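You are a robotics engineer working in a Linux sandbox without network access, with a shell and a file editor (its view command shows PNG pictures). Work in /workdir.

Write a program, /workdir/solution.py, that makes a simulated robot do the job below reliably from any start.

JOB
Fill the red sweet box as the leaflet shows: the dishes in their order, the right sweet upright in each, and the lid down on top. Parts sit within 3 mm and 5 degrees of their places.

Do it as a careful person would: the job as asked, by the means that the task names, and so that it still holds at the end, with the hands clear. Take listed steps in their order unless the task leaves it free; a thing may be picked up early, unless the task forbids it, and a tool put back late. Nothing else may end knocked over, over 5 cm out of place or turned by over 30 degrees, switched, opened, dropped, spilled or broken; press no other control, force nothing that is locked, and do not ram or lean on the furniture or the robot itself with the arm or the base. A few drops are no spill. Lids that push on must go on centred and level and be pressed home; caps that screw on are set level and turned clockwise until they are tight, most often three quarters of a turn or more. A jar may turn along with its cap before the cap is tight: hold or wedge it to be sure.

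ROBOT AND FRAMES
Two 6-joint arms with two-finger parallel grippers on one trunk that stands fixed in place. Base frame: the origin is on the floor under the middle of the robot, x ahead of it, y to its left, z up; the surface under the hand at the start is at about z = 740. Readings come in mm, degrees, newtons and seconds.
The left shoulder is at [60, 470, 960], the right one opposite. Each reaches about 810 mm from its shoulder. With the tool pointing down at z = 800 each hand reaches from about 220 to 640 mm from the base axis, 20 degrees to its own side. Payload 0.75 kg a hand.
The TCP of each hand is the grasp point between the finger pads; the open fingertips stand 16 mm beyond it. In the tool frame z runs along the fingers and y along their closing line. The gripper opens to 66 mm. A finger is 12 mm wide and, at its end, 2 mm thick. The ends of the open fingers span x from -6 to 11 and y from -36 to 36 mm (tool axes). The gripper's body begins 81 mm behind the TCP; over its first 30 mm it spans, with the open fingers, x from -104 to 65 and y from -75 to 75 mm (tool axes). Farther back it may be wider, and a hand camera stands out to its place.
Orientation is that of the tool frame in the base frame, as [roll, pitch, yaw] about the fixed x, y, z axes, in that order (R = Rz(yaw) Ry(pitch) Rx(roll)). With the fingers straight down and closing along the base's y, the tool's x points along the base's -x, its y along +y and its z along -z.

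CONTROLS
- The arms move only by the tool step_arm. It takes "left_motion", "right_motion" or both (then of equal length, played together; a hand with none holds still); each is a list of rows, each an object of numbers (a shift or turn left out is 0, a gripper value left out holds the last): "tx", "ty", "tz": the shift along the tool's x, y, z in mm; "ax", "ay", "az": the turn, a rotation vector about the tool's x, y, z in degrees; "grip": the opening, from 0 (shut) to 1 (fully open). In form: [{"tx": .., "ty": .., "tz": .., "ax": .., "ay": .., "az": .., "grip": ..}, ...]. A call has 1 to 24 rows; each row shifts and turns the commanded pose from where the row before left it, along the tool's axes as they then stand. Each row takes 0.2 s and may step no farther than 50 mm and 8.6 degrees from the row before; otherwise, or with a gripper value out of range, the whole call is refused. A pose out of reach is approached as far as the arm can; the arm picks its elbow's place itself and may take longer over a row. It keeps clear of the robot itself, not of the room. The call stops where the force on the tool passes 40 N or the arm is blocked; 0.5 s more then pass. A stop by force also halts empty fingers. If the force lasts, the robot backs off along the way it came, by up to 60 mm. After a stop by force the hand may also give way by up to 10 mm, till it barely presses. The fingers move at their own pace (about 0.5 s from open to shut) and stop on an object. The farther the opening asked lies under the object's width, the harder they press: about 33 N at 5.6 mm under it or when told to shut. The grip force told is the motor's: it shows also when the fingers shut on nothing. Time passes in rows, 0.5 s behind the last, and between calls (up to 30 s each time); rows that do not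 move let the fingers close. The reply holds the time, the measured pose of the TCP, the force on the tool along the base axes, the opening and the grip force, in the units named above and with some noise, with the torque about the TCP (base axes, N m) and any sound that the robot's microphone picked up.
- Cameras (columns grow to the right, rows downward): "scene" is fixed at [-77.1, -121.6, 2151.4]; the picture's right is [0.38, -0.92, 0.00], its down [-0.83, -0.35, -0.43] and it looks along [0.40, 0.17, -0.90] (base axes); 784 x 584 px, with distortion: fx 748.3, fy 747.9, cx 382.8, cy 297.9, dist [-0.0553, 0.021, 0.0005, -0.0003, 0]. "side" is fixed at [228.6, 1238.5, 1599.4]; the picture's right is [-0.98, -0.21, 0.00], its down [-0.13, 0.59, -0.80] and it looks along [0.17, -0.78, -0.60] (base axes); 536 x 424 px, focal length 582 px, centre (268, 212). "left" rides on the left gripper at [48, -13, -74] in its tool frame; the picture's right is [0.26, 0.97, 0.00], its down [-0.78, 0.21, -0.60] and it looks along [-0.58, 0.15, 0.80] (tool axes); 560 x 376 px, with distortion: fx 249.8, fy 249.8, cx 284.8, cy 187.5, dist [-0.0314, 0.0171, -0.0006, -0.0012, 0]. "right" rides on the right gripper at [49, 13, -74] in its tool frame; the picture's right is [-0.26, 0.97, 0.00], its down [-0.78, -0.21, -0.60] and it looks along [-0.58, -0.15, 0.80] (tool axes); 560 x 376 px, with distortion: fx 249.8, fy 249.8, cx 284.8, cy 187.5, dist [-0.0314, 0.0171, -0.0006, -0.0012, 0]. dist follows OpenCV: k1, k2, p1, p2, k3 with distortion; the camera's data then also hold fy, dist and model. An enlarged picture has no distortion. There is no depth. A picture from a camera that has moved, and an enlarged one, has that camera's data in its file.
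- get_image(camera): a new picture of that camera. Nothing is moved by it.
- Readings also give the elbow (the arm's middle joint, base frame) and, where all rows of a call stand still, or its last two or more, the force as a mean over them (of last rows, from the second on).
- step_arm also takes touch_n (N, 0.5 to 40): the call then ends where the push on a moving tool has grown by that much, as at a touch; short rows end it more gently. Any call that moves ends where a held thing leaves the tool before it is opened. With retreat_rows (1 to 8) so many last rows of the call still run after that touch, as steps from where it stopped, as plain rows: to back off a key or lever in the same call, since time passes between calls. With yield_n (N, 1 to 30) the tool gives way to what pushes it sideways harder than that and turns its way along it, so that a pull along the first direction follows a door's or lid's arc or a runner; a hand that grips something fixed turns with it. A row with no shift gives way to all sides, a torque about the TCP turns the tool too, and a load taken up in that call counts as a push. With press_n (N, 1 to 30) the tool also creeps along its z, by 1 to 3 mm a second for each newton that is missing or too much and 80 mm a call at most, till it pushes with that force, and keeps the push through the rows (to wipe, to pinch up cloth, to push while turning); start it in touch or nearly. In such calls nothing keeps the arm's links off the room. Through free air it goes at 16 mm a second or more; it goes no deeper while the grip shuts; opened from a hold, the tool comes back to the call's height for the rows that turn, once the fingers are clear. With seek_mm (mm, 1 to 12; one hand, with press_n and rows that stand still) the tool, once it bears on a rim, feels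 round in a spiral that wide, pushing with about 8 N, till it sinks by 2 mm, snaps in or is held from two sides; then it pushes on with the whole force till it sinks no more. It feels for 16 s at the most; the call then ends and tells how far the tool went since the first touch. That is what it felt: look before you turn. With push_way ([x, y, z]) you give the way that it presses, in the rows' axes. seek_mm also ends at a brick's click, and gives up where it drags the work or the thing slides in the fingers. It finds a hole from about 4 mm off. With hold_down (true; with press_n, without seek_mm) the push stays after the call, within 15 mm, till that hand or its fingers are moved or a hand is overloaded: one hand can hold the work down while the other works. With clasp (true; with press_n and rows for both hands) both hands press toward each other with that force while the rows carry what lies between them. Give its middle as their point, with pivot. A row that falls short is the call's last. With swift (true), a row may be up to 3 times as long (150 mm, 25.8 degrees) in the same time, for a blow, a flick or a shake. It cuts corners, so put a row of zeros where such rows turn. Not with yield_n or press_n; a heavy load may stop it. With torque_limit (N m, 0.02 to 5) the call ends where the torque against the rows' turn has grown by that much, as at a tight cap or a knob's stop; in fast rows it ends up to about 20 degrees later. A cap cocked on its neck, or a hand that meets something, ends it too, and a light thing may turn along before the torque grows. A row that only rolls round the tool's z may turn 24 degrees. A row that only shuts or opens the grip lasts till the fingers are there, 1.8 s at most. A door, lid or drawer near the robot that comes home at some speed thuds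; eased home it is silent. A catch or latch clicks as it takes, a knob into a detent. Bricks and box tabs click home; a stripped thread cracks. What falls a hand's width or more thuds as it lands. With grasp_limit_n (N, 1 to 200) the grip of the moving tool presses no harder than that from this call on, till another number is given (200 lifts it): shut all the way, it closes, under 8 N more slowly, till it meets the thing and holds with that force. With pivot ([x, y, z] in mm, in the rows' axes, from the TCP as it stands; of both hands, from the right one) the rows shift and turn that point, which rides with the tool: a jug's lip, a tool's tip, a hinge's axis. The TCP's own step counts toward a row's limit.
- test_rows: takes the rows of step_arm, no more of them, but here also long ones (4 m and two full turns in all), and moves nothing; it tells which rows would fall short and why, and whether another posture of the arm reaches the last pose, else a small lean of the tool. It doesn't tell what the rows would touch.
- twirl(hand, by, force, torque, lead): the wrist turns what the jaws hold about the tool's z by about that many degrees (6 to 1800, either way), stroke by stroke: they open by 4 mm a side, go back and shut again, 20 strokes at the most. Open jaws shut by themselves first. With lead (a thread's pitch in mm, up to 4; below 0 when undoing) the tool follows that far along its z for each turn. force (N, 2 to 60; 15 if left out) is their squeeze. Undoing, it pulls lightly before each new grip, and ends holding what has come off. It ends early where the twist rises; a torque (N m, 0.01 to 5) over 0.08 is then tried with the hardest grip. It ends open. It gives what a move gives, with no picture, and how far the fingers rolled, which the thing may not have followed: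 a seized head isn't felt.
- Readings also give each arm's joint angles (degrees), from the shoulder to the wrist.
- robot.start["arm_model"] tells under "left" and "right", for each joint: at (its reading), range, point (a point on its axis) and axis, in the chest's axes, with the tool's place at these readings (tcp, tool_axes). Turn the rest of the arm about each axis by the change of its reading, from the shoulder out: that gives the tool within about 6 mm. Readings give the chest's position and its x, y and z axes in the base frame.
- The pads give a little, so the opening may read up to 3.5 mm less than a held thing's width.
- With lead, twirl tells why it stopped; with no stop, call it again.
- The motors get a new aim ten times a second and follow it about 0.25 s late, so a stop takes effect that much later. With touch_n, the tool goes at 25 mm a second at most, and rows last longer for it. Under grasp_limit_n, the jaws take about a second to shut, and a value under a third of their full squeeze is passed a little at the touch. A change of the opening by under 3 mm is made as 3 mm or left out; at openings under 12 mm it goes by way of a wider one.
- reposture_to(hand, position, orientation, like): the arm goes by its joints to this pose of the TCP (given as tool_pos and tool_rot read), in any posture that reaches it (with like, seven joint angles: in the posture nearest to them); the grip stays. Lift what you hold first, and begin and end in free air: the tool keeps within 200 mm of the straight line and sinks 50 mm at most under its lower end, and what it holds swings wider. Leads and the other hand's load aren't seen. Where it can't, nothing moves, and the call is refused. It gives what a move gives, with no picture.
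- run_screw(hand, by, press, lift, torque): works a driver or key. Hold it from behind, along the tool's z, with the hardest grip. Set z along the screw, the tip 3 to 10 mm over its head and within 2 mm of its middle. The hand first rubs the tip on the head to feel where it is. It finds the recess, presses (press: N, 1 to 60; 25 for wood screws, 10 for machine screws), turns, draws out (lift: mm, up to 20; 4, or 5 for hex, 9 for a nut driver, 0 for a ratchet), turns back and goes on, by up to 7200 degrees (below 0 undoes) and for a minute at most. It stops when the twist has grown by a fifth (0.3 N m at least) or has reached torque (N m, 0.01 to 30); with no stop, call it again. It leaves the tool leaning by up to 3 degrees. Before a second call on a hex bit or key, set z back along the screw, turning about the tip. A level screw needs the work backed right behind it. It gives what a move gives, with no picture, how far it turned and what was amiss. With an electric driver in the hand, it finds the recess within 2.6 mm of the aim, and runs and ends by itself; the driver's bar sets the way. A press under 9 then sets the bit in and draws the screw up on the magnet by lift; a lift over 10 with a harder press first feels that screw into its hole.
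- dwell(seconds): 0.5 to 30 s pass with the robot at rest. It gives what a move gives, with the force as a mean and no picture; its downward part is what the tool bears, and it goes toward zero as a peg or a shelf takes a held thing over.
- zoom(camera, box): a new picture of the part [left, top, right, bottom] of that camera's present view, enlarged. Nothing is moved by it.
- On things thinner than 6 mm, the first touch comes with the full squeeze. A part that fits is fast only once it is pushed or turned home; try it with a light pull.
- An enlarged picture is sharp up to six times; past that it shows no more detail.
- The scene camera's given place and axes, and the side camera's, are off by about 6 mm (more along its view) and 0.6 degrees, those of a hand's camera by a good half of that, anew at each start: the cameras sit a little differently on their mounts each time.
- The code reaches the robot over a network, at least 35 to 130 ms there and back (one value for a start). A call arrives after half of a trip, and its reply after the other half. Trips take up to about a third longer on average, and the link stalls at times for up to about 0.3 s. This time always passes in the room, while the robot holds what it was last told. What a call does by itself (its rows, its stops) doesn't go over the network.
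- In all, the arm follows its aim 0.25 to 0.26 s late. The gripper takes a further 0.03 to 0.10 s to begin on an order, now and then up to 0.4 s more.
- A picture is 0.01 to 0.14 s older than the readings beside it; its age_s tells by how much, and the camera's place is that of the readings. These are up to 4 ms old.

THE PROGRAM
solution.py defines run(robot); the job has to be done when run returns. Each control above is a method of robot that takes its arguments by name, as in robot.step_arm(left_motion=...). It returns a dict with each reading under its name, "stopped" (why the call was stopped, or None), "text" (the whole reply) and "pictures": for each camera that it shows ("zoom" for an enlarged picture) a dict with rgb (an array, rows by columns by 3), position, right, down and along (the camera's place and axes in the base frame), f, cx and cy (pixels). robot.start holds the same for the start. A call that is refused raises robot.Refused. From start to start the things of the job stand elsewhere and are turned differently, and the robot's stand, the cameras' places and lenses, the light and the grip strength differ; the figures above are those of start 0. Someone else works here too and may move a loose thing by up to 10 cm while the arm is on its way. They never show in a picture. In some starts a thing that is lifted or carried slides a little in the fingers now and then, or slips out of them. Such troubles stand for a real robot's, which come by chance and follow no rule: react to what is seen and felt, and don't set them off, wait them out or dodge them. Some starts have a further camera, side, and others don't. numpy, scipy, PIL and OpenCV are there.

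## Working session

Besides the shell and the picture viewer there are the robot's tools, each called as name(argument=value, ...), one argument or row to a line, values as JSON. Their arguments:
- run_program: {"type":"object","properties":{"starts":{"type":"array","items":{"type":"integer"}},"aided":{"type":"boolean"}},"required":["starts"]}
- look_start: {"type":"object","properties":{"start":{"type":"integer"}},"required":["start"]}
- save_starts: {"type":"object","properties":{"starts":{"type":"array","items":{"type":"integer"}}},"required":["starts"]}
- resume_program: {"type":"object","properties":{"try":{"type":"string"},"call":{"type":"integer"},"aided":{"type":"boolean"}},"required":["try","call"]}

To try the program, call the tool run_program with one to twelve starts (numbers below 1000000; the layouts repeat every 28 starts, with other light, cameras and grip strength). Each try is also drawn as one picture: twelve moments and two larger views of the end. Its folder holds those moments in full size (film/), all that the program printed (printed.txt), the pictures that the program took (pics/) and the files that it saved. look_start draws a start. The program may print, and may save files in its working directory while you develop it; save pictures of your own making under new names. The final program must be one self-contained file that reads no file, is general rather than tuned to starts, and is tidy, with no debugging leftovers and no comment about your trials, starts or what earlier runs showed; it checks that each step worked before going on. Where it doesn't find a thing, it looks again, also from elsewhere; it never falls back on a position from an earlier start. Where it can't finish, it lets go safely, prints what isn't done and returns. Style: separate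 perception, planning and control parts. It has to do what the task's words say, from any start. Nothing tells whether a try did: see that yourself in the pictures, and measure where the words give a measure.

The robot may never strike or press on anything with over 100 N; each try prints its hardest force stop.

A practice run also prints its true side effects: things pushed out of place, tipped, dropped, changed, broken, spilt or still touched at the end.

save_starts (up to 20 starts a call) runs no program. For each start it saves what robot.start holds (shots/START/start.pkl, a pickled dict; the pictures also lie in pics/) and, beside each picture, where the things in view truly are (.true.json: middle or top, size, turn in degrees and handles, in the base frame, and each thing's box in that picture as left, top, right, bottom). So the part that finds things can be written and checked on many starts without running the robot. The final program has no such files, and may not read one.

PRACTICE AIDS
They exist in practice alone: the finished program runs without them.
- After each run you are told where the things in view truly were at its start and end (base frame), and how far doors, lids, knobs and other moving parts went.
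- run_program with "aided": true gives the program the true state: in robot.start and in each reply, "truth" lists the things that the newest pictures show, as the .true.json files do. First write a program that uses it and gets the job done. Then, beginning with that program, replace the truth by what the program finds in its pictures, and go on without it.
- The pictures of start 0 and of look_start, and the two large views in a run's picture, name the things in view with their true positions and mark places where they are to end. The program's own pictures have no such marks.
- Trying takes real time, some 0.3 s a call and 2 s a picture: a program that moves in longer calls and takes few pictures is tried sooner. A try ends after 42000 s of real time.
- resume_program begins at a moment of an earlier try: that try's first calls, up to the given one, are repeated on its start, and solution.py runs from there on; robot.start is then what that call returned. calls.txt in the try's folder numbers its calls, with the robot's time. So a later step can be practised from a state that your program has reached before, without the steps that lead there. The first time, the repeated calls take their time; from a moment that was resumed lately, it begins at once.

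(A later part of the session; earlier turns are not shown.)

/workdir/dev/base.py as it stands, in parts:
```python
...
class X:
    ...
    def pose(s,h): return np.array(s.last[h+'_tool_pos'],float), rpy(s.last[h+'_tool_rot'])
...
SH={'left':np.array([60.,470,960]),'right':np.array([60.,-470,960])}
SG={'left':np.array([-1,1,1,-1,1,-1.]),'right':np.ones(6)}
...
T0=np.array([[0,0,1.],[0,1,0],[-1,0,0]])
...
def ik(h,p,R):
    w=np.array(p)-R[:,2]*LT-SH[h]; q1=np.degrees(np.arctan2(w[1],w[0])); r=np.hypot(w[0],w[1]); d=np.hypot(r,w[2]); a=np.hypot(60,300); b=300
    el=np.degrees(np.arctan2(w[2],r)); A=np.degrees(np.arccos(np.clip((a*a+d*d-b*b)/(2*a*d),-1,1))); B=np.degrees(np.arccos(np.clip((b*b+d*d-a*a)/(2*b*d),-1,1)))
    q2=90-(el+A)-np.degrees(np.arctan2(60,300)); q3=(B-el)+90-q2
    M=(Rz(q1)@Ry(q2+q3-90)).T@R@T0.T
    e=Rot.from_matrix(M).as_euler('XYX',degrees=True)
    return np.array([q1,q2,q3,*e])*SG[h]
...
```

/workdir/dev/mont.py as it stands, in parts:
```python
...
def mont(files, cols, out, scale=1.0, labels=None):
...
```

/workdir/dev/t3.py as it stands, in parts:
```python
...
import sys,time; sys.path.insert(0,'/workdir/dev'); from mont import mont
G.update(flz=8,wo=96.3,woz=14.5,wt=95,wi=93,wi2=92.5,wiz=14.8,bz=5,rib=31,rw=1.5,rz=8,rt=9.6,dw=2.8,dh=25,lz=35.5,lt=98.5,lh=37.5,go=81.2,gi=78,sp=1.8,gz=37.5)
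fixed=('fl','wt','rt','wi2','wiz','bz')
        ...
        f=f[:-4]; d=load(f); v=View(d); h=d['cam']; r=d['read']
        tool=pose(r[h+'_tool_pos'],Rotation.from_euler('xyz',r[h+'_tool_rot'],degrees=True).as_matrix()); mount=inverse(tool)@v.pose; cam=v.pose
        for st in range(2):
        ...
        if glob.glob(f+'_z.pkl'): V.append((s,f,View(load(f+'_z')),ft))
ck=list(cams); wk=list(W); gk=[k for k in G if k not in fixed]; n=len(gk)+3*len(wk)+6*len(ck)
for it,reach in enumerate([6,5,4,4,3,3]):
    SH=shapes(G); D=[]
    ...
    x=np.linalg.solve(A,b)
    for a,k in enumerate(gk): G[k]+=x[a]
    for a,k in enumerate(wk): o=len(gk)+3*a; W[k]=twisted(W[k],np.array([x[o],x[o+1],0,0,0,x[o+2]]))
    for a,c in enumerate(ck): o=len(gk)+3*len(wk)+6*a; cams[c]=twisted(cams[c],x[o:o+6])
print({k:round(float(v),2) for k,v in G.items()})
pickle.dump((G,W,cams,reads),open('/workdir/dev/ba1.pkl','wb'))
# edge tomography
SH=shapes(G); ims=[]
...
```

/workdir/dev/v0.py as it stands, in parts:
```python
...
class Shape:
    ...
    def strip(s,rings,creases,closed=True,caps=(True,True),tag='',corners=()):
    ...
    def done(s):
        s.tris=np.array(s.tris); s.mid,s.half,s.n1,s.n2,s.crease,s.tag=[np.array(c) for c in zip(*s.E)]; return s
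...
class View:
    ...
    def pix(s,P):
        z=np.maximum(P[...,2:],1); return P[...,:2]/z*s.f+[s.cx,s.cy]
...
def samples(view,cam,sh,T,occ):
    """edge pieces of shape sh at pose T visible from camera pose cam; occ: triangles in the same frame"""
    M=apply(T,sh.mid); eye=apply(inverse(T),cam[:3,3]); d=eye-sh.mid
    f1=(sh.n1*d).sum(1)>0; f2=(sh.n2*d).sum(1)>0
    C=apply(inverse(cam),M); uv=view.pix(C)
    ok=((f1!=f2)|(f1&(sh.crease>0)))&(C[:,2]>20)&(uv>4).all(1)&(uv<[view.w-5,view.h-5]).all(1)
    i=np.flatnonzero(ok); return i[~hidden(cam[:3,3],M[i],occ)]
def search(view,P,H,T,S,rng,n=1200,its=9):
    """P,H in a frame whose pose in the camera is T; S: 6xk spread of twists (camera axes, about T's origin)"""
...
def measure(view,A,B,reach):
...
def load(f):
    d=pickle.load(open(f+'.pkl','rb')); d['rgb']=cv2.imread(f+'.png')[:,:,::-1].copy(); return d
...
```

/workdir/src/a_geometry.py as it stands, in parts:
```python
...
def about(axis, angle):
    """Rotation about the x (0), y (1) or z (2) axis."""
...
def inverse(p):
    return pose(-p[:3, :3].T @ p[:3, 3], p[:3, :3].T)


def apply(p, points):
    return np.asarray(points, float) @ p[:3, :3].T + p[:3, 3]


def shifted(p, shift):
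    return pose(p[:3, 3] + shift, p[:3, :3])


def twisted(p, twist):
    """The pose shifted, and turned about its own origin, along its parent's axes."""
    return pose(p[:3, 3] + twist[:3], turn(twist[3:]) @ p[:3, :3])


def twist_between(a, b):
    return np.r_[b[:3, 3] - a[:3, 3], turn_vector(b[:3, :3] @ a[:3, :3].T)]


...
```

View /workdir/dev/m1.png

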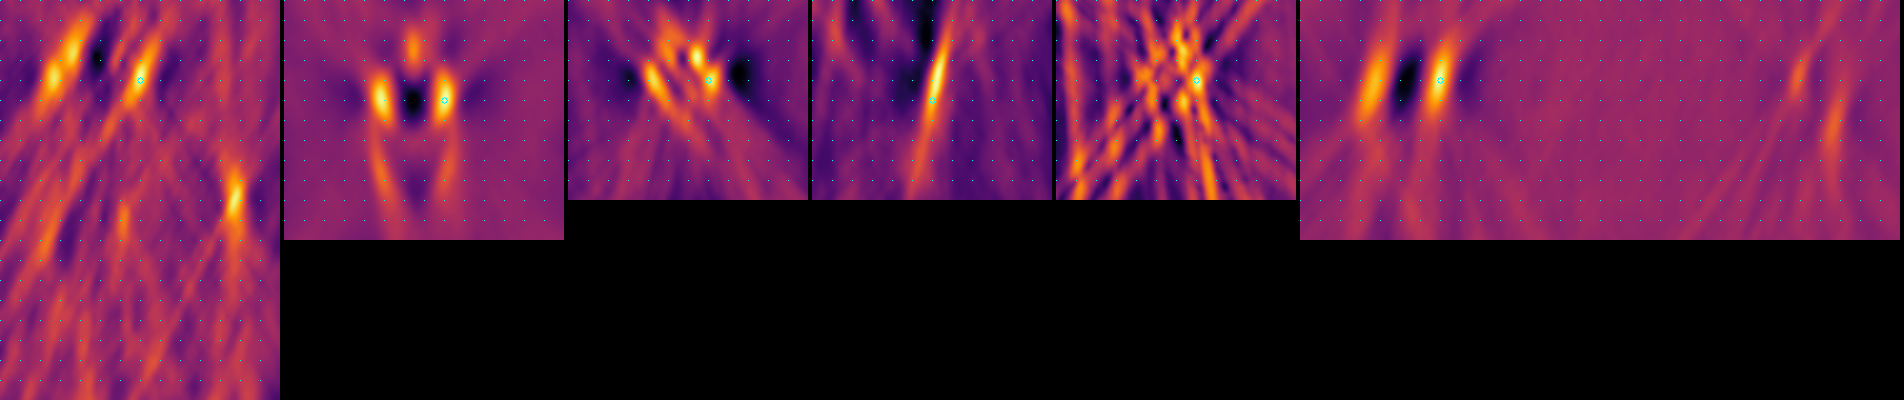

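View /workdir/dev/m2.png

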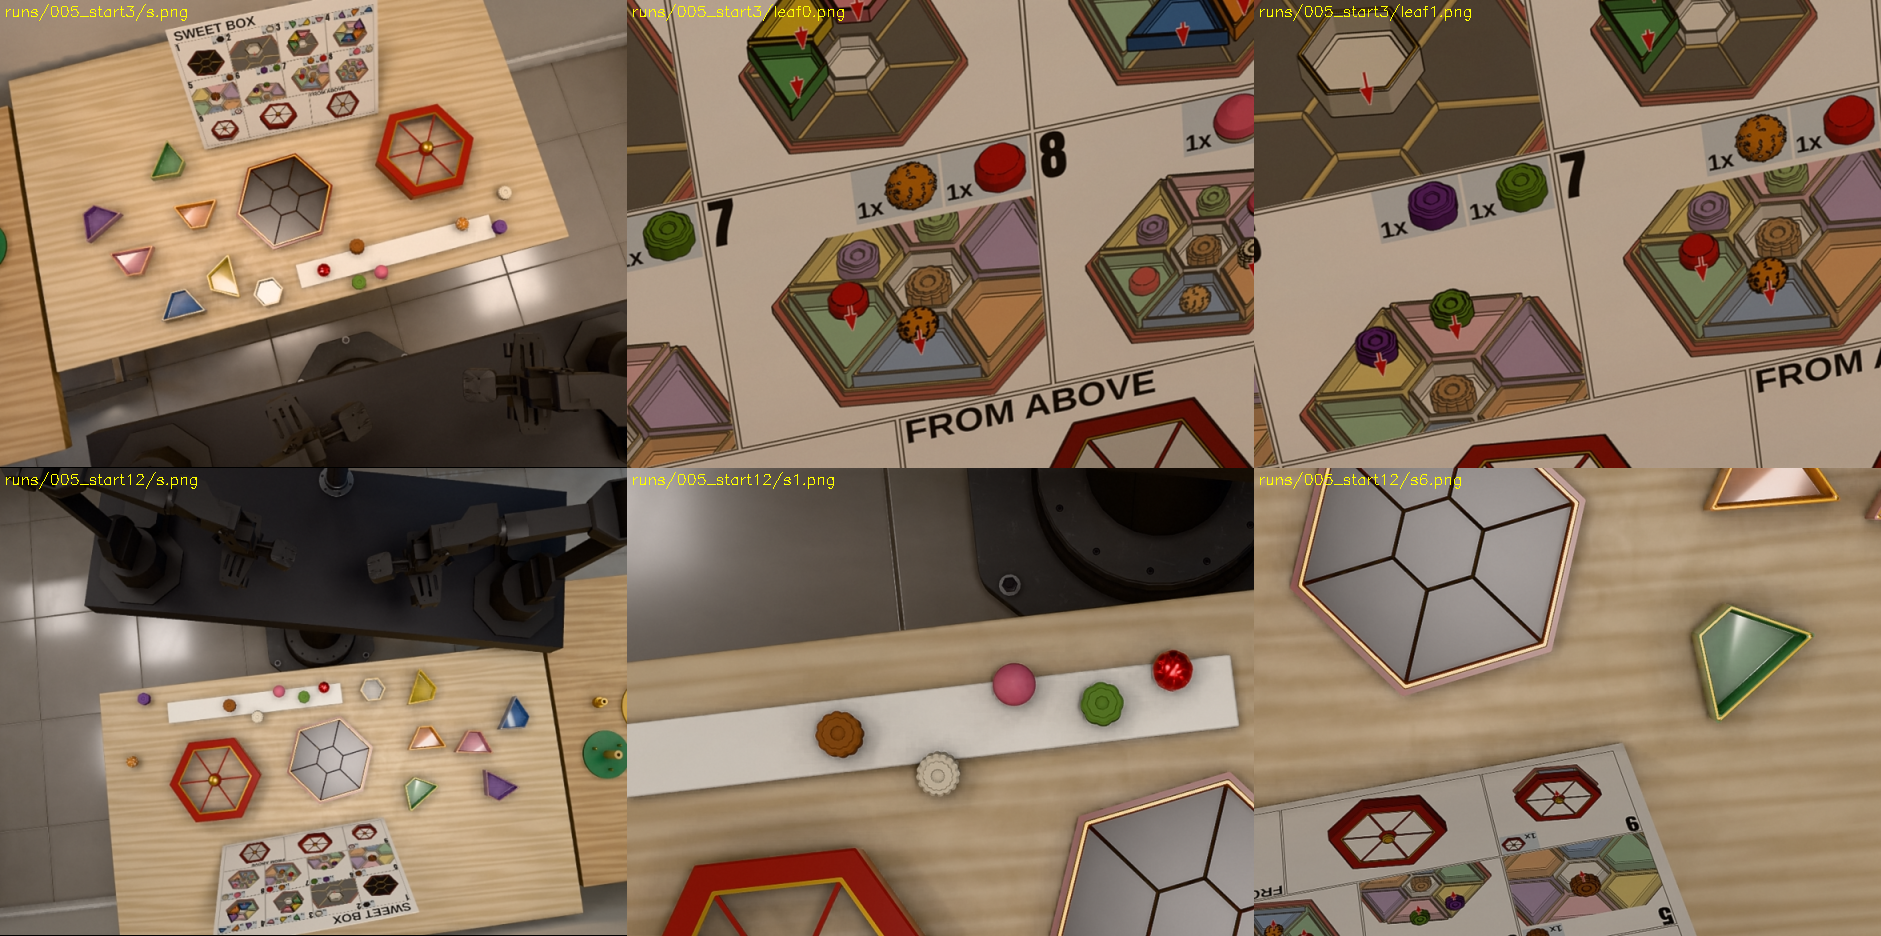

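```bash
cd /workdir
cat > dev/t4.py <<'EOF'
exec(open('/workdir/dev/base.py').read()); exec(open('/workdir/dev/v0.py').read())
from scipy.optimize import least_squares
G,W,cams,reads=pickle.load(open('/workdir/dev/ba1.pkl','rb'))
def chain(h,q,L=np.zeros(4),ext=np.zeros((6,6))):
    q=q*SG[h]; T=pose(SH[h]); F=[]
    for i,(off,ax,a) in enumerate((((0,0,0),2,q[0]),((0,0,0),1,q[1]),((60,0,300+L[0]),1,q[2]-90),((300+L[1],0,0),0,q[3]),((0,0,0),1,q[4]),((0,0,0),0,q[5]))):
        T=T@pose(off)
        if ext[i].any(): T=T@twisted(np.eye(4),ext[i])
        T=T@pose(rotation=about(ax,a)); F.append((T[:3,3],T[:3,ax]*SG[h][i]))
    return T@pose((200+L[2],0,0),T0),F
def torque(h,q):
    T,F=chain(h,q); m=[(2,(F[1][0]*.3+F[2][0]*.7),.79),(3,(F[2][0]*.45+F[3][0]*.55),.74),(6,F[4][0]+T[:3,2]*85-T[:3,0]*8,.75)]
    return np.array([sum(np.cross(c-F[i][0],[0,0,-9.81e-3*w])@F[i][1] for k,c,w in m if i<k) for i in range(6)])
np.set_printoptions(precision=2)
for s in (3,12):
  for h in('left','right'):
    K=[k for k in cams if reads[k][:2]==(s,h)]; Q=[ik(h,reads[k][4][:3,3],reads[k][4][:3,:3]) for k in K]; M=inverse(reads[K[0]][4])@reads[K[0]][3]; TQ=np.array([torque(h,q) for q in Q])
    blocks=dict(off=[3]*6,mount=[3,3,3,.5,.5,.5],base=[2,2,.5,.1,.1,.1],comp=[1e-3,1,1,2,2,1e-3],gain=[2]*6,L=[3]*3,sin=[1]*12,basef=[10]*3+[3]*3,mountf=[10]*3+[3]*3,ext=([1]*3+[.3]*3)*5)
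    for use in (['off','mount','base'],['off','mount','base','comp'],['off','mount','base','comp','gain'],['off','mountf','basef','comp'],['off','mountf','basef','comp','gain','L','sin','ext']):
        sg=np.concatenate([blocks[u] for u in use])
        def split(z):
            x=z*sg; o=0; p={k:np.zeros(len(v)) for k,v in blocks.items()}
            for u in use: p[u]=x[o:o+len(blocks[u])]; o+=len(blocks[u])
            return p
        def err(z):
            p=split(z); E=[]
            for k,q,t in zip(K,Q,TQ):
                T,_=chain(h,q+p['off']+p['comp']*t+p['gain']*q/100+p['sin'][:6]*np.sin(np.radians(q))+p['sin'][6:]*np.cos(np.radians(q)),p['L'],np.r_[p['base']+p['basef'],p['ext']].reshape(6,6))
                E.append(twist_between(T@twisted(M,p['mount']+p['mountf'])@pose((0,0,120)),cams[k]@pose((0,0,120))))
            return np.array(E)
        r=least_squares(lambda z:np.r_[(err(z)/[.3,.3,.3,.1,.1,.1]).ravel(),z],np.zeros(len(sg)),max_nfev=6); E=err(r.x)
        print(s,h,len(use),use[-1],'rms',np.sqrt((E**2).mean(0)))
        if use[-1]=='comp' and use[1]=='mountf': print('    ',*[f'{u}{v}' for u,v in split(r.x).items() if u in use])
EOF
python3 dev/t4.py
```

```text
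3 left 3 base rms [0.64 0.65 0.36 0.19 0.17 0.16]
3 left 4 comp rms [0.48 0.49 0.33 0.19 0.18 0.16]
3 left 5 gain rms [0.37 0.41 0.33 0.16 0.17 0.08]
3 left 4 comp rms [0.49 0.49 0.34 0.18 0.18 0.16]
     off[ 0.33  0.4   1.11 -2.19  0.79  1.62] comp[-0.    0.04 -0.46  0.14  0.56  0.  ] basef[ 2.25 -0.25  3.14  0.24 -0.37 -0.33] mountf[ 2.72 -1.5  -6.55  0.04 -0.24 -1.56]
3 left 8 ext rms [0.26 0.32 0.32 0.15 0.14 0.08]
3 right 3 base rms [0.62 1.09 0.77 0.14 0.15 0.09]
3 right 4 comp rms [0.64 1.06 0.71 0.13 0.14 0.09]
3 right 5 gain rms [0.65 1.06 0.7  0.12 0.13 0.09]
3 right 4 comp rms [0.61 1.07 0.69 0.13 0.12 0.09]
     off[ 0.    0.13 -0.36  0.02  0.33  1.51] comp[ 0.   -0.01  0.42  1.22  0.24  0.  ] basef[ 6.12 -2.45  5.74  0.4  -0.14  0.  ] mountf[-2.54  3.48 -1.32  0.11 -0.36  1.2 ]
3 right 8 ext rms [0.65 0.89 0.62 0.13 0.13 0.08]
12 left 3 base rms [1.27 1.27 0.53 0.23 0.22 0.14]
12 left 4 comp rms [1.23 0.95 0.51 0.25 0.21 0.15]
12 left 5 gain rms [0.7  0.66 0.47 0.22 0.2  0.19]
12 left 4 comp rms [1.23 0.92 0.5  0.26 0.21 0.15]
     off[ 0.33 -0.55  1.06 -2.12  0.87  1.23] comp[ 0.    0.05 -0.53 -0.54  0.39 -0.  ] basef[ 0.25 -0.23  0.92  0.52  0.41 -0.33] mountf[-5.97 -1.34  9.86 -0.    0.01 -1.01]
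12 left 8 ext rms [0.48 0.56 0.45 0.2  0.16 0.15]
12 right 3 base rms [0.26 0.26 0.29 0.06 0.08 0.05]
12 right 4 comp rms [0.25 0.25 0.28 0.06 0.08 0.05]
12 right 5 gain rms [0.22 0.24 0.27 0.07 0.08 0.05]
12 right 4 comp rms [0.24 0.25 0.27 0.06 0.08 0.05]
     off[ 0.12 -0.11 -0.41 -0.72 -1.35  0.58] comp[ 0.   -0.02  0.01 -0.28  0.24 -0.  ] basef[-5.28 -1.73 -0.37 -0.04  0.45  0.12] mountf[-3.3   3.76  1.01 -0.05  0.2   0.23]
12 right 8 ext rms [0.19 0.18 0.22 0.06 0.07 0.05]
```

```bash
cd /workdir; python3 - <<'EOF'
src=open('/workdir/dev/t4.py').read()
exec(src[:src.index('for s in (3,12)')])
for s in (3,12):
  LG={d['t']:d for d in pickle.load(open(f'/workdir/runs/005_start{s}/log.pkl','rb'))}
  for h in('left',):
    K=[k for k in cams if reads[k][:2]==(s,h)]; Q=[ik(h,reads[k][4][:3,3],reads[k][4][:3,:3]) for k in K]; M=inverse(reads[K[0]][4])@reads[K[0]][3]; TQ=np.array([torque(h,q) for q in Q])
    DQ=np.array([LG[reads[k][2]['t']]['qc']-q for k,q in zip(K,Q)]); DQ-=DQ.mean(0)
    blocks=dict(off=[3]*6,mount=[8,8,8,.5,.5,.5],base=[2,2,2,.3,.3,.3],comp=[1e-3,1,1,2,2,1e-3],gain=[2]*6,L=[3]*3,sin=[1]*12,sin2=[1]*12,dq=[1]*6,bl=[1]*6)
    b0=['off','mount','base','comp']
    for use in (b0,b0+['dq'],b0+['bl'],b0+['sin'],b0+['gain','bl'],b0+['sin','bl'],b0+['sin','sin2'],b0+['sin','sin2','bl'],b0+['sin','sin2','bl','dq']):
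        sg=np.concatenate([blocks[u] for u in use])
        def split(z):
            x=z*sg; o=0; p={k:np.zeros(len(v)) for k,v in blocks.items()}
            for u in use: p[u]=x[o:o+len(blocks[u])]; o+=len(blocks[u])
            return p
        def err(z):
            p=split(z); E=[]
            for k,q,t,dq in zip(K,Q,TQ,DQ):
                a=np.radians(q)
                T,_=chain(h,q+p['off']+p['comp']*t+p['gain']*q/100+p['sin'][:6]*np.sin(a)+p['sin'][6:]*np.cos(a)+p['sin2'][:6]*np.sin(2*a)+p['sin2'][6:]*np.cos(2*a)+p['dq']*dq+p['bl']*np.tanh(t/.03),p['L'],np.r_[p['base'],np.zeros(30)].reshape(6,6))
                E.append(twist_between(T@twisted(M,p['mount'])@pose((0,0,150)),cams[k]@pose((0,0,150))))
            return np.array(E)
        r=least_squares(lambda z:np.r_[(err(z)/[.3,.3,.3,.1,.1,.1]).ravel(),z],np.zeros(len(sg)),max_nfev=5); E=err(r.x)
        print(s,h,use[4:],'rms',np.sqrt((E**2).mean(0)))
        if use[4:] in(['sin','bl'],['sin','sin2','bl','dq']): print('    ',*[f'{u}{v}' for u,v in split(r.x).items() if u in use[3:]])
EOF
```

```text
3 left [] rms [0.49 0.45 0.32 0.18 0.18 0.16]
3 left ['dq'] rms [0.44 0.43 0.32 0.17 0.17 0.14]
3 left ['bl'] rms [0.49 0.44 0.32 0.18 0.18 0.16]
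3 left ['sin'] rms [0.36 0.35 0.32 0.15 0.16 0.08]
3 left ['gain', 'bl'] rms [0.37 0.37 0.32 0.15 0.16 0.08]
3 left ['sin', 'bl'] rms [0.36 0.35 0.32 0.14 0.16 0.08]
     comp[-0.   -0.09  0.47 -0.76 -0.04  0.  ] sin[ 0.54  1.25 -0.36 -0.43  0.58  0.04  0.26  0.33 -0.68 -0.1   0.35 -0.06] bl[ 0.    0.06 -0.12  0.01 -0.01  0.01]
3 left ['sin', 'sin2'] rms [0.35 0.34 0.31 0.15 0.16 0.08]
3 left ['sin', 'sin2', 'bl'] rms [0.35 0.33 0.31 0.15 0.16 0.08]
3 left ['sin', 'sin2', 'bl', 'dq'] rms [0.34 0.31 0.33 0.14 0.16 0.09]
     comp[ 0.   -0.14  0.57 -0.21 -0.01 -0.  ] sin[ 0.97  0.68  0.01 -0.2   0.34  0.03 -0.58 -0.28 -0.76 -0.03 -0.26 -0.07] sin2[-0.14  0.35 -0.02  0.06  0.17 -0.    0.39 -0.1   0.11  0.03  0.13  0.01] dq[-0.    0.01  0.02  0.03 -0.02  0.  ] bl[-0.    0.15 -0.17  0.02 -0.01 -0.  ]
12 left [] rms [1.15 0.87 0.5  0.26 0.21 0.15]
12 left ['dq'] rms [1.14 0.82 0.49 0.26 0.2  0.15]
12 left ['bl'] rms [1.12 0.86 0.49 0.26 0.21 0.15]
12 left ['sin'] rms [0.56 0.56 0.44 0.22 0.16 0.19]
12 left ['gain', 'bl'] rms [0.63 0.6  0.44 0.22 0.2  0.19]
12 left ['sin', 'bl'] rms [0.52 0.55 0.44 0.22 0.17 0.19]
     comp[-0.   -0.06  0.33  0.02  0.75  0.  ] sin[ 0.47  2.28 -1.26 -0.05  1.62 -0.02  0.21  1.93 -0.78 -0.04  1.05  0.1 ] bl[-0.   -0.24 -0.04 -0.04 -0.08  0.04]
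12 left ['sin', 'sin2'] rms [0.48 0.52 0.44 0.21 0.15 0.17]
12 left ['sin', 'sin2', 'bl'] rms [0.47 0.51 0.44 0.21 0.15 0.16]
12 left ['sin', 'sin2', 'bl', 'dq'] rms [0.45 0.48 0.41 0.21 0.15 0.16]
     comp[-0.    0.17  0.25  0.4   1.01  0.  ] sin[ 0.39  3.43 -1.28 -0.36  0.57 -0.1  -0.39 -0.75 -1.74 -0.28 -0.31  0.03] sin2[ 0.12 -1.04  0.66  0.26  0.48 -0.05  0.12  1.73 -0.08  0.09  0.08 -0.17] dq[-0.04 -0.04 -0.05 -0.09 -0.14 -0.12] bl[-0.   -0.24 -0.01 -0.04 -0.1   0.13]
```

```bash
cd /workdir
grep -h -o '{"name": "long[^}]*}' shots/*/pics/*.true.json | head -2
python3 - <<'EOF'
exec(open('/workdir/dev/v0.py').read())
import sys; sys.path.insert(0,'/workdir/dev'); from mont import mont
ims=[]
for s in (3,12):
  for g in ('1','0.75','0.5','0.25','0'):
    d=load(f'/workdir/runs/005_start{s}/f{g}_z'); im=d['rgb'][:,:,::-1].copy(); gr=cv2.resize(im[:,:,2],None,fx=4,fy=4,interpolation=cv2.INTER_CUBIC)
    cs,_=cv2.findContours((gr<0.62*np.percentile(gr,70)).astype(np.uint8),cv2.RETR_LIST,cv2.CHAIN_APPROX_NONE)
    if g in('1','0.25'): print(s,g,d['read']['left_opening'],d['f'],d['cx'],d['cy'],[np.round((cv2.approxPolyDP(c,6,True)[:,0]+.5)/4-.5).astype(int).tolist() for c in cs if cv2.contourArea(c)>20000])
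    if s==3 and g in('1','0.25','0'): ims.append((255*(im/255.)**.55).astype(np.uint8))
for g in('1','0.25','0'): ims.append((255*(cv2.imread(f'/workdir/runs/005_start3/f{g}.png')/255.)**.55).astype(np.uint8))
mont(ims,3,'/workdir/dev/m1.png')
EOF
```

```text
{"name": "long sweet board", "centre": [342.0, -102.0, 743.0], "size": [460.0, 55.0, 6.0], "yaw": -79.0, "tilt": 0, "foot_top_z": [740.0, 746.0], "box": [-7, -8, 235, 46]}
{"name": "long sweet board", "centre": [342.0, -102.0, 743.0], "size": [460.0, 55.0, 6.0], "yaw": -79.0, "tilt": 0, "foot_top_z": [740.0, 746.0], "box": [127, -4, 463, 166]}
3 1 65.9 628.5 304.4 272.7 [[[559, 114], [517, 198], [498, 188], [491, 187], [468, 232], [475, 280], [427, 374], [454, 374], [483, 324], [493, 374], [559, 374], [559, 223], [545, 214], [559, 187]], [[110, 90], [101, 88], [0, 98], [0, 352], [107, 147]], [[385, 0], [388, 1], [389, 6], [395, 6], [396, 11], [399, 12], [400, 8], [403, 12], [401, 14], [405, 14], [404, 18], [407, 17], [407, 20], [405, 21], [405, 20], [404, 23], [408, 25], [406, 27], [408, 30], [411, 31], [410, 27], [414, 29], [412, 26], [413, 25], [417, 27], [414, 32], [418, 33], [417, 36], [421, 34], [429, 40], [431, 38], [430, 42], [432, 43], [431, 42], [436, 40], [437, 48], [440, 43], [441, 45], [444, 44], [444, 48], [440, 48], [443, 50], [446, 48], [446, 52], [448, 50], [451, 50], [447, 53], [451, 53], [452, 56], [455, 55], [460, 59], [457, 59], [457, 61], [461, 61], [462, 57], [467, 55], [462, 66], [467, 65], [466, 61], [468, 57], [472, 62], [475, 62], [477, 65], [478, 62], [481, 65], [486, 59], [486, 66], [490, 68], [490, 73], [494, 71], [490, 66], [491, 61], [495, 66], [493, 67], [494, 69], [496, 67], [499, 68], [503, 73], [506, 71], [507, 74], [512, 72], [512, 75], [521, 76], [520, 81], [526, 78], [531, 84],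 [538, 84], [540, 87], [544, 85], [548, 88], [548, 83], [559, 91], [559, 20], [556, 21], [556, 18], [555, 23], [552, 18], [551, 22], [549, 21], [549, 15], [539, 17], [538, 13], [534, 17], [534, 14], [528, 13], [532, 10], [531, 7], [529, 11], [521, 8], [518, 10], [520, 5], [517, 5], [517, 3], [513, 1], [510, 4], [510, 0], [506, 0], [507, 2], [505, 0], [393, 0], [394, 1]]]
3 0.25 17.0 628.5 304.4 272.7 [[[261, 129], [252, 126], [0, 194], [0, 374], [187, 374], [249, 181]], [[559, 123], [498, 243], [367, 155], [358, 154], [341, 203], [349, 374], [559, 374], [559, 284], [522, 258], [559, 191]]]
12 1 65.9 628.5 304.4 272.7 [[[547, 193], [516, 248], [545, 374], [559, 374], [559, 196]], [[87, 78], [75, 75], [0, 80], [0, 311], [13, 289], [20, 288], [23, 285], [21, 277], [17, 274], [18, 269], [85, 147], [88, 81]], [[559, 0], [431, 0], [429, 4], [428, 3], [428, 6], [432, 7], [428, 11], [431, 12], [429, 15], [431, 16], [429, 21], [431, 24], [429, 29], [430, 32], [424, 47], [423, 79], [420, 84], [420, 97], [413, 123], [413, 135], [411, 136], [410, 156], [401, 200], [398, 226], [373, 374], [399, 374], [414, 302], [418, 294], [419, 281], [426, 258], [429, 233], [439, 202], [438, 199], [440, 196], [444, 163], [449, 153], [448, 150], [452, 142], [451, 141], [453, 139], [452, 135], [456, 136], [454, 133], [457, 127], [455, 121], [458, 117], [459, 103], [463, 99], [462, 95], [466, 94], [466, 89], [471, 89], [469, 92], [467, 91], [467, 95], [471, 95], [467, 96], [468, 98], [473, 99], [477, 94], [476, 99], [481, 97], [479, 93], [483, 95], [484, 93], [488, 95], [489, 102], [492, 99], [490, 97], [494, 95], [496, 97], [496, 94], [506, 98], [507, 94], [511, 99], [512, 93], [506, 92], [507, 90], [514, 93], [514, 97], [517, 93], [522, 97], [525, 94], [527, 96], [529, 93], [528, 92], [531, 90], [530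, 95], [533, 95], [532, 98], [536, 97], [540, 100], [539, 94], [542, 94], [542, 89], [547, 86], [549, 88], [545, 89], [544, 95], [548, 95], [548, 93], [546, 92], [550, 90], [559, 94], [559, 92], [556, 92], [559, 91], [554, 86], [555, 84], [559, 88], [559, 42], [557, 41], [555, 44], [553, 43], [554, 39], [550, 40], [550, 37], [544, 36], [543, 34], [544, 38], [541, 40], [539, 36], [532, 32], [527, 34], [524, 32], [517, 33], [515, 28], [514, 33], [513, 31], [511, 33], [506, 32], [504, 28], [507, 27], [503, 25], [502, 28], [504, 31], [502, 32], [501, 30], [500, 34], [495, 34], [494, 29], [491, 26], [487, 27], [485, 31], [481, 27], [482, 26], [485, 28], [484, 25], [486, 24], [482, 24], [484, 20], [480, 17], [483, 15], [482, 18], [486, 21], [484, 17], [488, 14], [488, 18], [490, 20], [492, 18], [495, 23], [498, 20], [495, 21], [489, 16], [491, 13], [494, 14], [491, 8], [496, 8], [494, 9], [498, 11], [497, 14], [503, 13], [504, 15], [509, 15], [505, 12], [512, 8], [513, 12], [516, 8], [520, 11], [515, 10], [514, 18], [520, 17], [514, 16], [518, 15], [517, 12], [522, 15], [530, 15], [532, 18], [535, 16], [536, 18], [531, 20], [534, 21], [540, 15], [545, 16], [543, 14], [547, 10], [550, 12], [546, 17], [548, 18], [549, 16], [554, 20], [552, 12], [559, 16]]]
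12 0.25 17.0 628.5 304.4 272.7 [[[271, 124], [259, 121], [0, 187], [0, 374], [199, 374], [256, 186]], [[437, 0], [439, 13], [431, 46], [432, 52], [428, 71], [427, 88], [414, 161], [412, 164], [398, 155], [388, 154], [366, 212], [378, 374], [559, 374], [559, 254], [444, 183], [447, 164], [454, 142], [453, 140], [457, 130], [457, 125], [459, 125], [458, 122], [460, 116], [458, 113], [461, 102], [467, 90], [468, 80], [471, 78], [471, 67], [474, 66], [473, 61], [477, 55], [476, 51], [478, 52], [481, 47], [478, 44], [481, 36], [479, 30], [480, 23], [483, 22], [481, 21], [483, 17], [482, 15], [485, 13], [485, 10], [483, 9], [486, 8], [484, 5], [487, 5], [486, 2], [488, 0]]]
```

View /workdir/dev/m1.png

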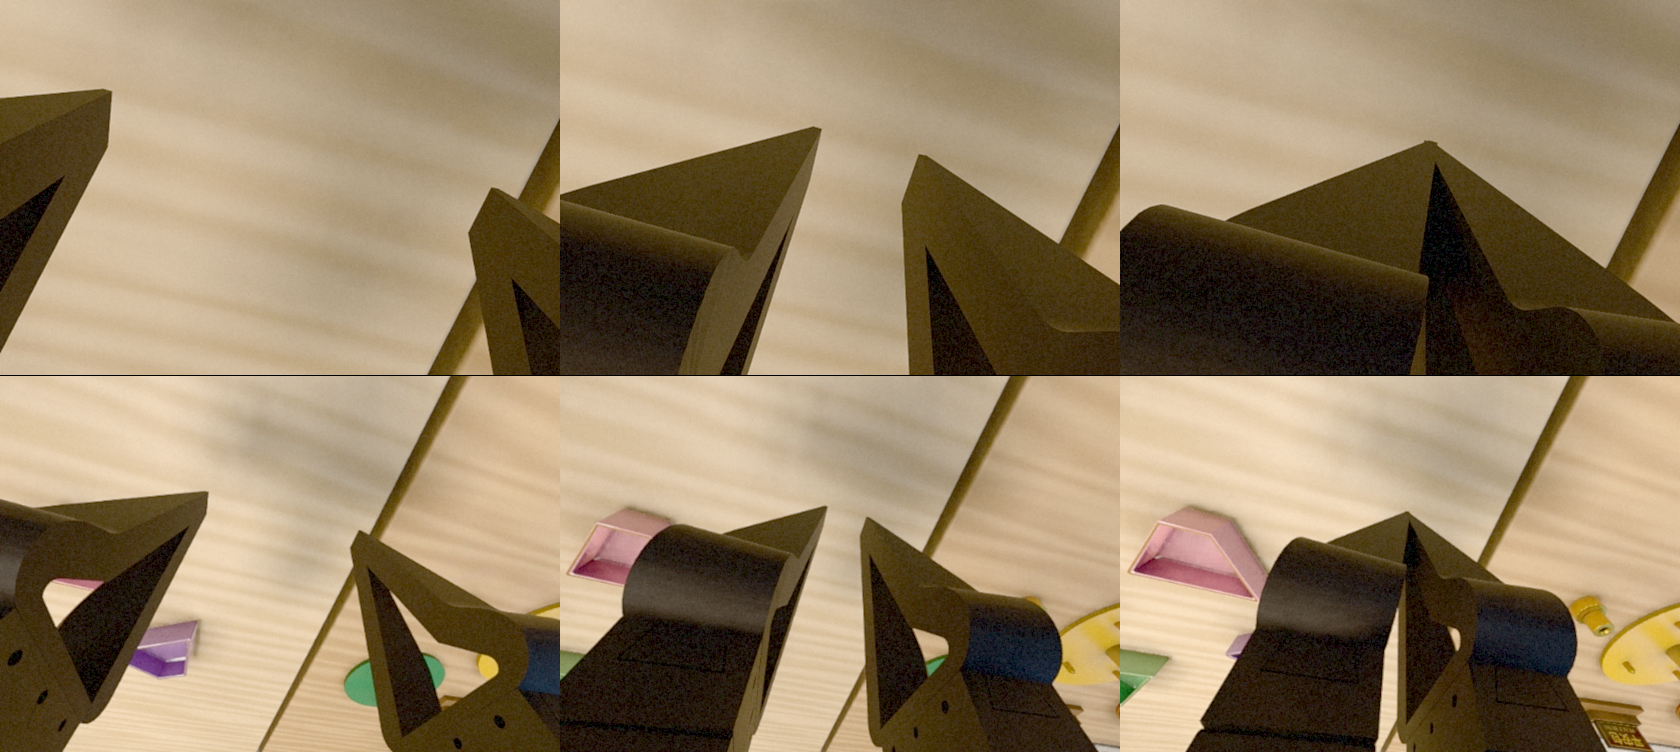

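```bash
cd /workdir; cat > dev/t5.py <<'EOF'
exec(open('/workdir/dev/v0.py').read())
import sys; sys.path.insert(0,'/workdir/dev'); from mont import mont
from scipy.optimize import least_squares
# per finger: x0,x1,y0,y1,ztip0,ztip1 ; upper ring at z=-16: x0,x1,y0(at x0),y0(at x1),y1
F0=np.array([-2,9,0,1.3,16,16,-13,14,2.4,2.4,13.]*2)
def fshape(F,op):
    s=Shape()
    for sg,f in zip((-1,1),F.reshape(2,-1)):
        y=op/2; r1=[(f[0],sg*(y+f[2]),f[4]),(f[1],sg*(y+f[2]),f[5]),(f[1],sg*(y+f[3]),f[5]),(f[0],sg*(y+f[3]),f[4])]
        r0=[(f[6],sg*(y+f[8]),-16),(f[7],sg*(y+f[9]),-16),(f[7],sg*(y+f[10]),-16),(f[6],sg*(y+f[10]),-16)]
        s.strip([r0[::sg],r1[::sg]],[None,0],corners=(0,))
    return s.done()
M0={(3,'left'):[2.7,-1.5,-6.5],(12,'left'):[-6,-1.3,9.9],(3,'right'):[-2.5,3.5,-1.3],(12,'right'):[-3.3,3.8,1]}; V=[]; Ms={}; rng=np.random.default_rng(0)
for s,h in M0:
    fs=glob.glob(f'/workdir/runs/005_start{s}/f[01]*.pkl') if h=='left' else sorted(glob.glob(f'/workdir/runs/005_start{s}/right*.pkl'))[:10]
    est=[]
    for f in fs:
        d=load(f[:-4]); v=View(d); r=d['read']; tool=pose(r[h+'_tool_pos'],Rotation.from_euler('xyz',r[h+'_tool_rot'],degrees=True).as_matrix()); Ms.setdefault((s,h),inverse(tool)@v.pose); V.append(((s,h),v,r[h+'_opening']))
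        sh=fshape(F0,r[h+'_opening']); cam=shifted(Ms[s,h],M0[s,h]); i=samples(v,cam,sh,np.eye(4),sh.tris)
        if v.f<300: T,sc=search(v,sh.mid[i],sh.half[i],inverse(cam),np.diag([3,3,4,.01,.01,.01]),rng); est.append(inverse(T)[:3,3]-Ms[s,h][:3,3])
    print(s,h,np.median(est,0),M0[s,h]); Ms[s,h,0]=np.median(est,0)
x=np.r_[F0,np.ravel([np.r_[Ms[(*k,0)],0,0,0] for k in M0])]; ks=list(M0)
for reach in (14,10,6,4,3):
    obs=[]
    for k,v,op in V:
        sh=fshape(x[:22],op); cam=twisted(Ms[k],x[22:].reshape(-1,6)[ks.index(k)]); i=samples(v,cam,sh,np.eye(4),sh.tris); T=inverse(cam)
        if op<20: i=i[sh.mid[i,2]>0]
        obs.append((i,*measure(v,apply(T,sh.mid[i]-sh.half[i]),apply(T,sh.mid[i]+sh.half[i]),reach if v.f>300 else max(2,reach/2))))
    def res(x):
        R=[]; C={}
        for (k,v,op),(i,q,n,w) in zip(V,obs):
            if op not in C: C[op]=fshape(x[:22],op)
            R.append(((q-v.pix(apply(inverse(twisted(Ms[k],x[22:].reshape(-1,6)[ks.index(k)])),C[op].mid[i])))*n).sum(1)*w*2)
        m=x[22:].reshape(-1,6)
        return np.r_[np.concatenate(R),(x[:22]-F0)/4,((m[:,:3]-list(M0.values()))/1.).ravel(),m[:,3:].ravel()/.3,(x[2]-x[13])*10]
    r=least_squares(res,x,loss='soft_l1',max_nfev=4,diff_step=None); x=r.x
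print(x[:22].reshape(2,-1)); print(x[22:].reshape(-1,6)); print(np.percentile(abs(r.fun),[50,90]))
EOF
python3 dev/t5.py; python3 - <<'EOF'
import cv2,sys
sys.path.insert(0,'/workdir/dev'); from mont import mont
a=cv2.imread('/workdir/runs/002_start0/z4.png')[105:315,405:620]; b=cv2.imread('/workdir/runs/005_start3/leaf0.png')[240:520,170:540]
mont([cv2.resize(a,None,fx=4,fy=4,interpolation=cv2.INTER_CUBIC),cv2.resize(b,None,fx=3,fy=3,interpolation=cv2.INTER_CUBIC)],2,'/workdir/dev/m1.png')
i=cv2.imread('/workdir/dev/m1.png'); import numpy as np
cv2.imwrite('/workdir/dev/m1.png',(255*(np.hstack([i[:,:860],i[:,1110:]])/255.)**.6).astype('uint8'))
EOF
```

```text
3 left [ 1.12  0.56 -4.28] [2.7, -1.5, -6.5]
12 left [-7.42  0.07 12.35] [-6, -1.3, 9.9]
3 right [-3.94  1.49 -1.88] [-2.5, 3.5, -1.3]
12 right [-4.31  3.18  3.46] [-3.3, 3.8, 1]
[[ -1.78   8.19  -0.49   1.42  16.24  15.87 -12.84  14.94   2.67   2.28  13.55]
 [ -1.86   8.37  -0.32   1.41  16.24  15.92 -13.1   14.73   2.53   2.4   13.4 ]]
[[ 1.1   0.47 -4.7   0.17 -0.24 -0.33]
 [-7.68  0.03 11.93  0.02 -0.29 -0.13]
 [-4.12  1.46 -1.61 -0.09  0.01  0.08]
 [-4.45  3.25  3.22 -0.1  -0.05  0.3 ]]
[0.99 2.84]
```

View /workdir/dev/m1.png

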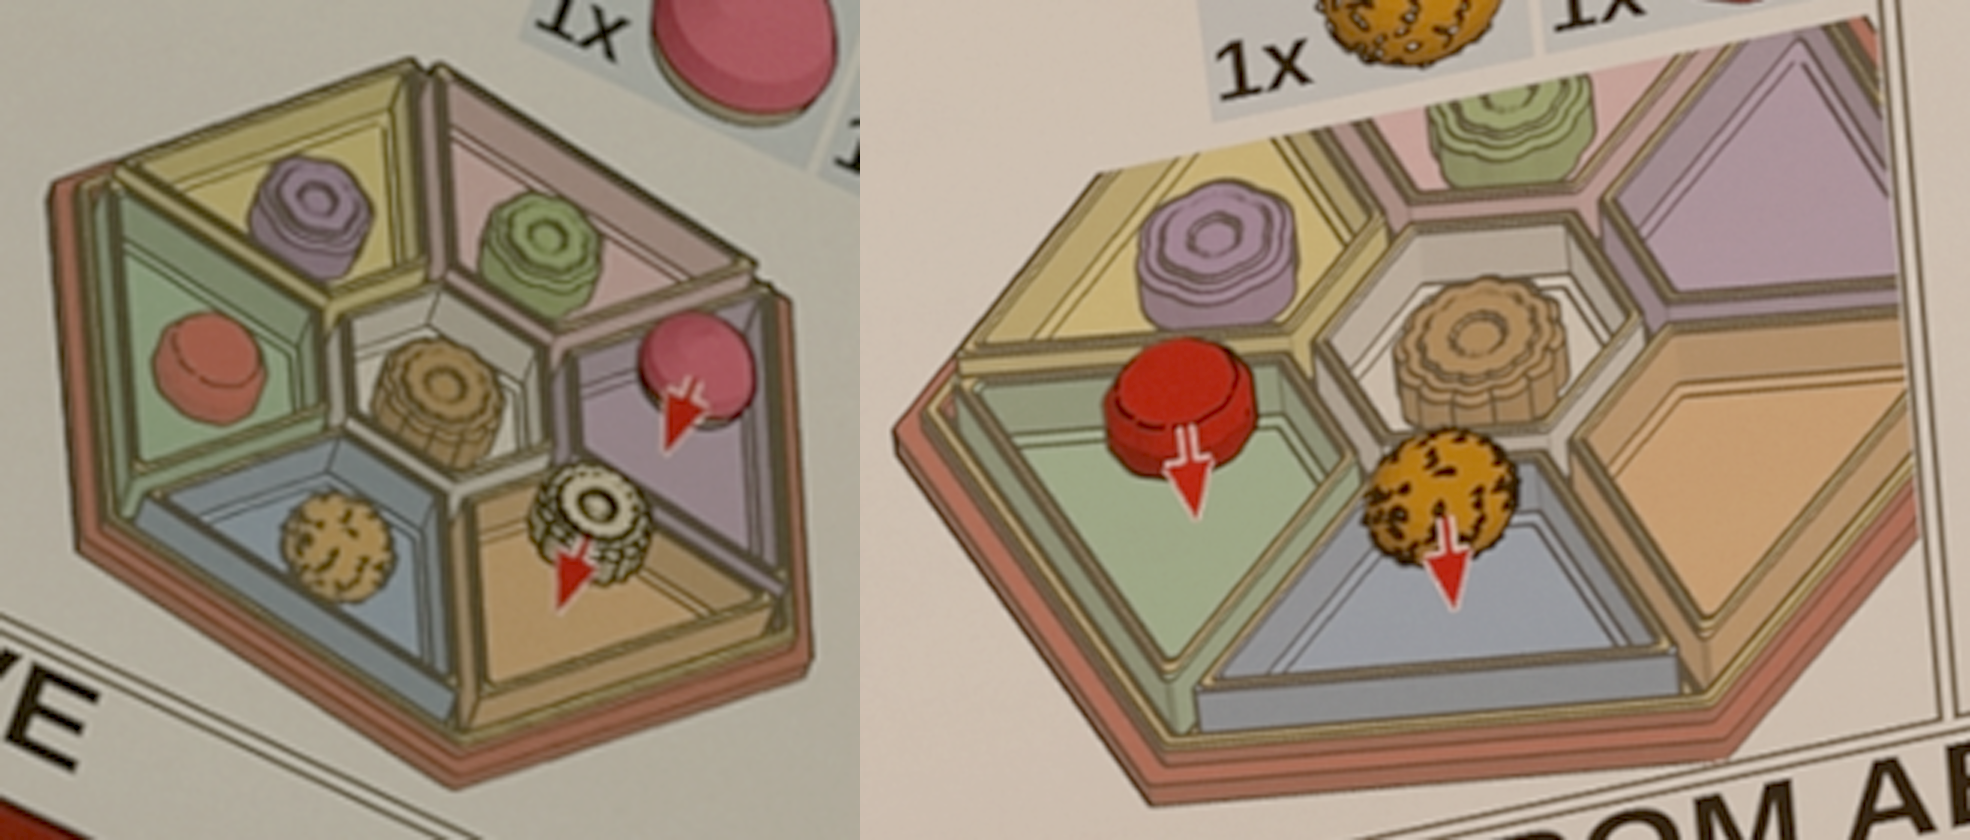

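```bash
cd /workdir
python3 - <<'EOF'
s=open('/workdir/dev/t3.py').read()
s=s[:s.index('# edge tomography')]
s=s.replace("n=len(gk)+3*len(wk)+6*len(ck)","n=len(gk)+3*len(wk)+6*len(ck)+12; CK=[(3,'left'),(3,'right'),(12,'left'),(12,'right')]; tot=np.zeros(12)")
s=s.replace("            Wt=w/","            J=np.c_[J,(nrm*C[:,:2]).sum(1)/C[:,2]*v.f/100,nrm*v.f/250]; ix=np.r_[ix,n-12+3*CK.index(reads[c][:2])+np.arange(3)]\n            Wt=w/")
s=s.replace("    for a,k in enumerate(gk): G[k]+=x[a]","    for a,k in enumerate(gk): G[k]+=x[a]\n    tot+=x[-12:]; print(tot)\n    for _,c,v,_ in V: e=x[-12:].reshape(4,3)[CK.index(reads[c][:2])]; v.cx+=e[1]*v.f/250; v.cy+=e[2]*v.f/250; v.f*=1+e[0]/100")
s=s.replace("rz=8,rt=9.6,dw=2.8,dh=25","rz=9.1,rt=11.6,dw=2.75,dh=24.4").replace("[6,5,4,4,3,3]","[6,6,5,5,4,4,3,3,3,3]").replace('ba1.pkl','ba2.pkl')
exec(s)
EOF
sed -i 's/ba1.pkl/ba2.pkl/' dev/t4.py; python3 dev/t4.py | grep -E "ext|off"
```

```text
[-0.43  0.11 -0.11 -0.34 -0.   -0.24 -0.39  0.28 -0.07  0.37  0.27  0.48]
[-0.57  0.17 -0.39 -0.4   0.08 -0.45 -0.58  0.51 -0.36  0.34  0.23  0.43]
[-0.6   0.2  -0.53 -0.44  0.09 -0.49 -0.66  0.64 -0.57  0.23  0.17  0.32]
[-0.58  0.2  -0.55 -0.48  0.12 -0.59 -0.67  0.67 -0.63  0.16  0.16  0.24]
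[-0.52  0.2  -0.51 -0.55  0.16 -0.71 -0.65  0.66 -0.62  0.1   0.12  0.22]
[-0.44  0.19 -0.44 -0.6   0.19 -0.76 -0.63  0.65 -0.63  0.07  0.11  0.18]
[-0.39  0.18 -0.41 -0.62  0.19 -0.79 -0.63  0.6  -0.61  0.07  0.11  0.2 ]
[-0.36  0.18 -0.36 -0.63  0.19 -0.77 -0.61  0.57 -0.58  0.06  0.13  0.17]
[-0.33  0.18 -0.33 -0.65  0.2  -0.81 -0.59  0.57 -0.55  0.04  0.14  0.13]
[-0.3   0.18 -0.29 -0.66  0.19 -0.79 -0.56  0.56 -0.53  0.04  0.15  0.12]
{'fl': 101.0, 'flz': 8.61, 'wo': 96.49, 'woz': 14.73, 'wt': 95.0, 'wi': 92.82, 'wi2': 92.5, 'wiz': 14.8, 'bz': 5.0, 'rib': 31.07, 'rw': 1.54, 'rz': 8.92, 'rt': 11.6, 'dw': 2.63, 'dh': 23.93, 'db': -0.27, 'do': -0.13, 'lz': 35.09, 'lt': 98.36, 'lh': 37.92, 'go': 81.34, 'gi': 78.03, 'sp': 1.86, 'gz': 37.38}
     off[ 0.35  0.39  1.35 -2.21  0.79  1.65] comp[ 0.    0.05 -0.58  0.    0.77 -0.  ] basef[ 1.57  0.29  3.25  0.26 -0.3  -0.35] mountf[ 2.41 -1.4  -6.08  0.03 -0.16 -1.59]
3 left 8 ext rms [0.22 0.37 0.28 0.16 0.2  0.09]
     off[-0.11  0.27 -0.06  0.09  0.41  1.41] comp[ 0.   -0.03  0.26  1.08  0.54  0.  ] basef[ 4.3  -0.98  6.82  0.26 -0.02 -0.11] mountf[-3.53  3.16  0.42  0.07 -0.2   1.1 ]
3 right 8 ext rms [0.49 0.58 0.36 0.11 0.13 0.07]
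     off[ 0.32 -0.2   0.82 -2.11  0.76  1.26] comp[ 0.    0.03 -0.46 -0.2   0.66  0.  ] basef[-0.44 -0.18  2.41  0.47  0.29 -0.32] mountf[-6.49 -0.94 11.72  0.01  0.13 -1.05]
12 left 8 ext rms [0.58 0.61 0.55 0.24 0.18 0.17]
     off[ 0.16 -0.09 -0.47 -0.73 -1.36  0.59] comp[-0.   -0.02  0.03 -0.27  0.29  0.  ] basef[-4.87 -2.32 -0.4  -0.03  0.41  0.16] mountf[-3.25  3.89  0.93 -0.06  0.17  0.23]
12 right 8 ext rms [0.19 0.19 0.21 0.06 0.06 0.05]
```

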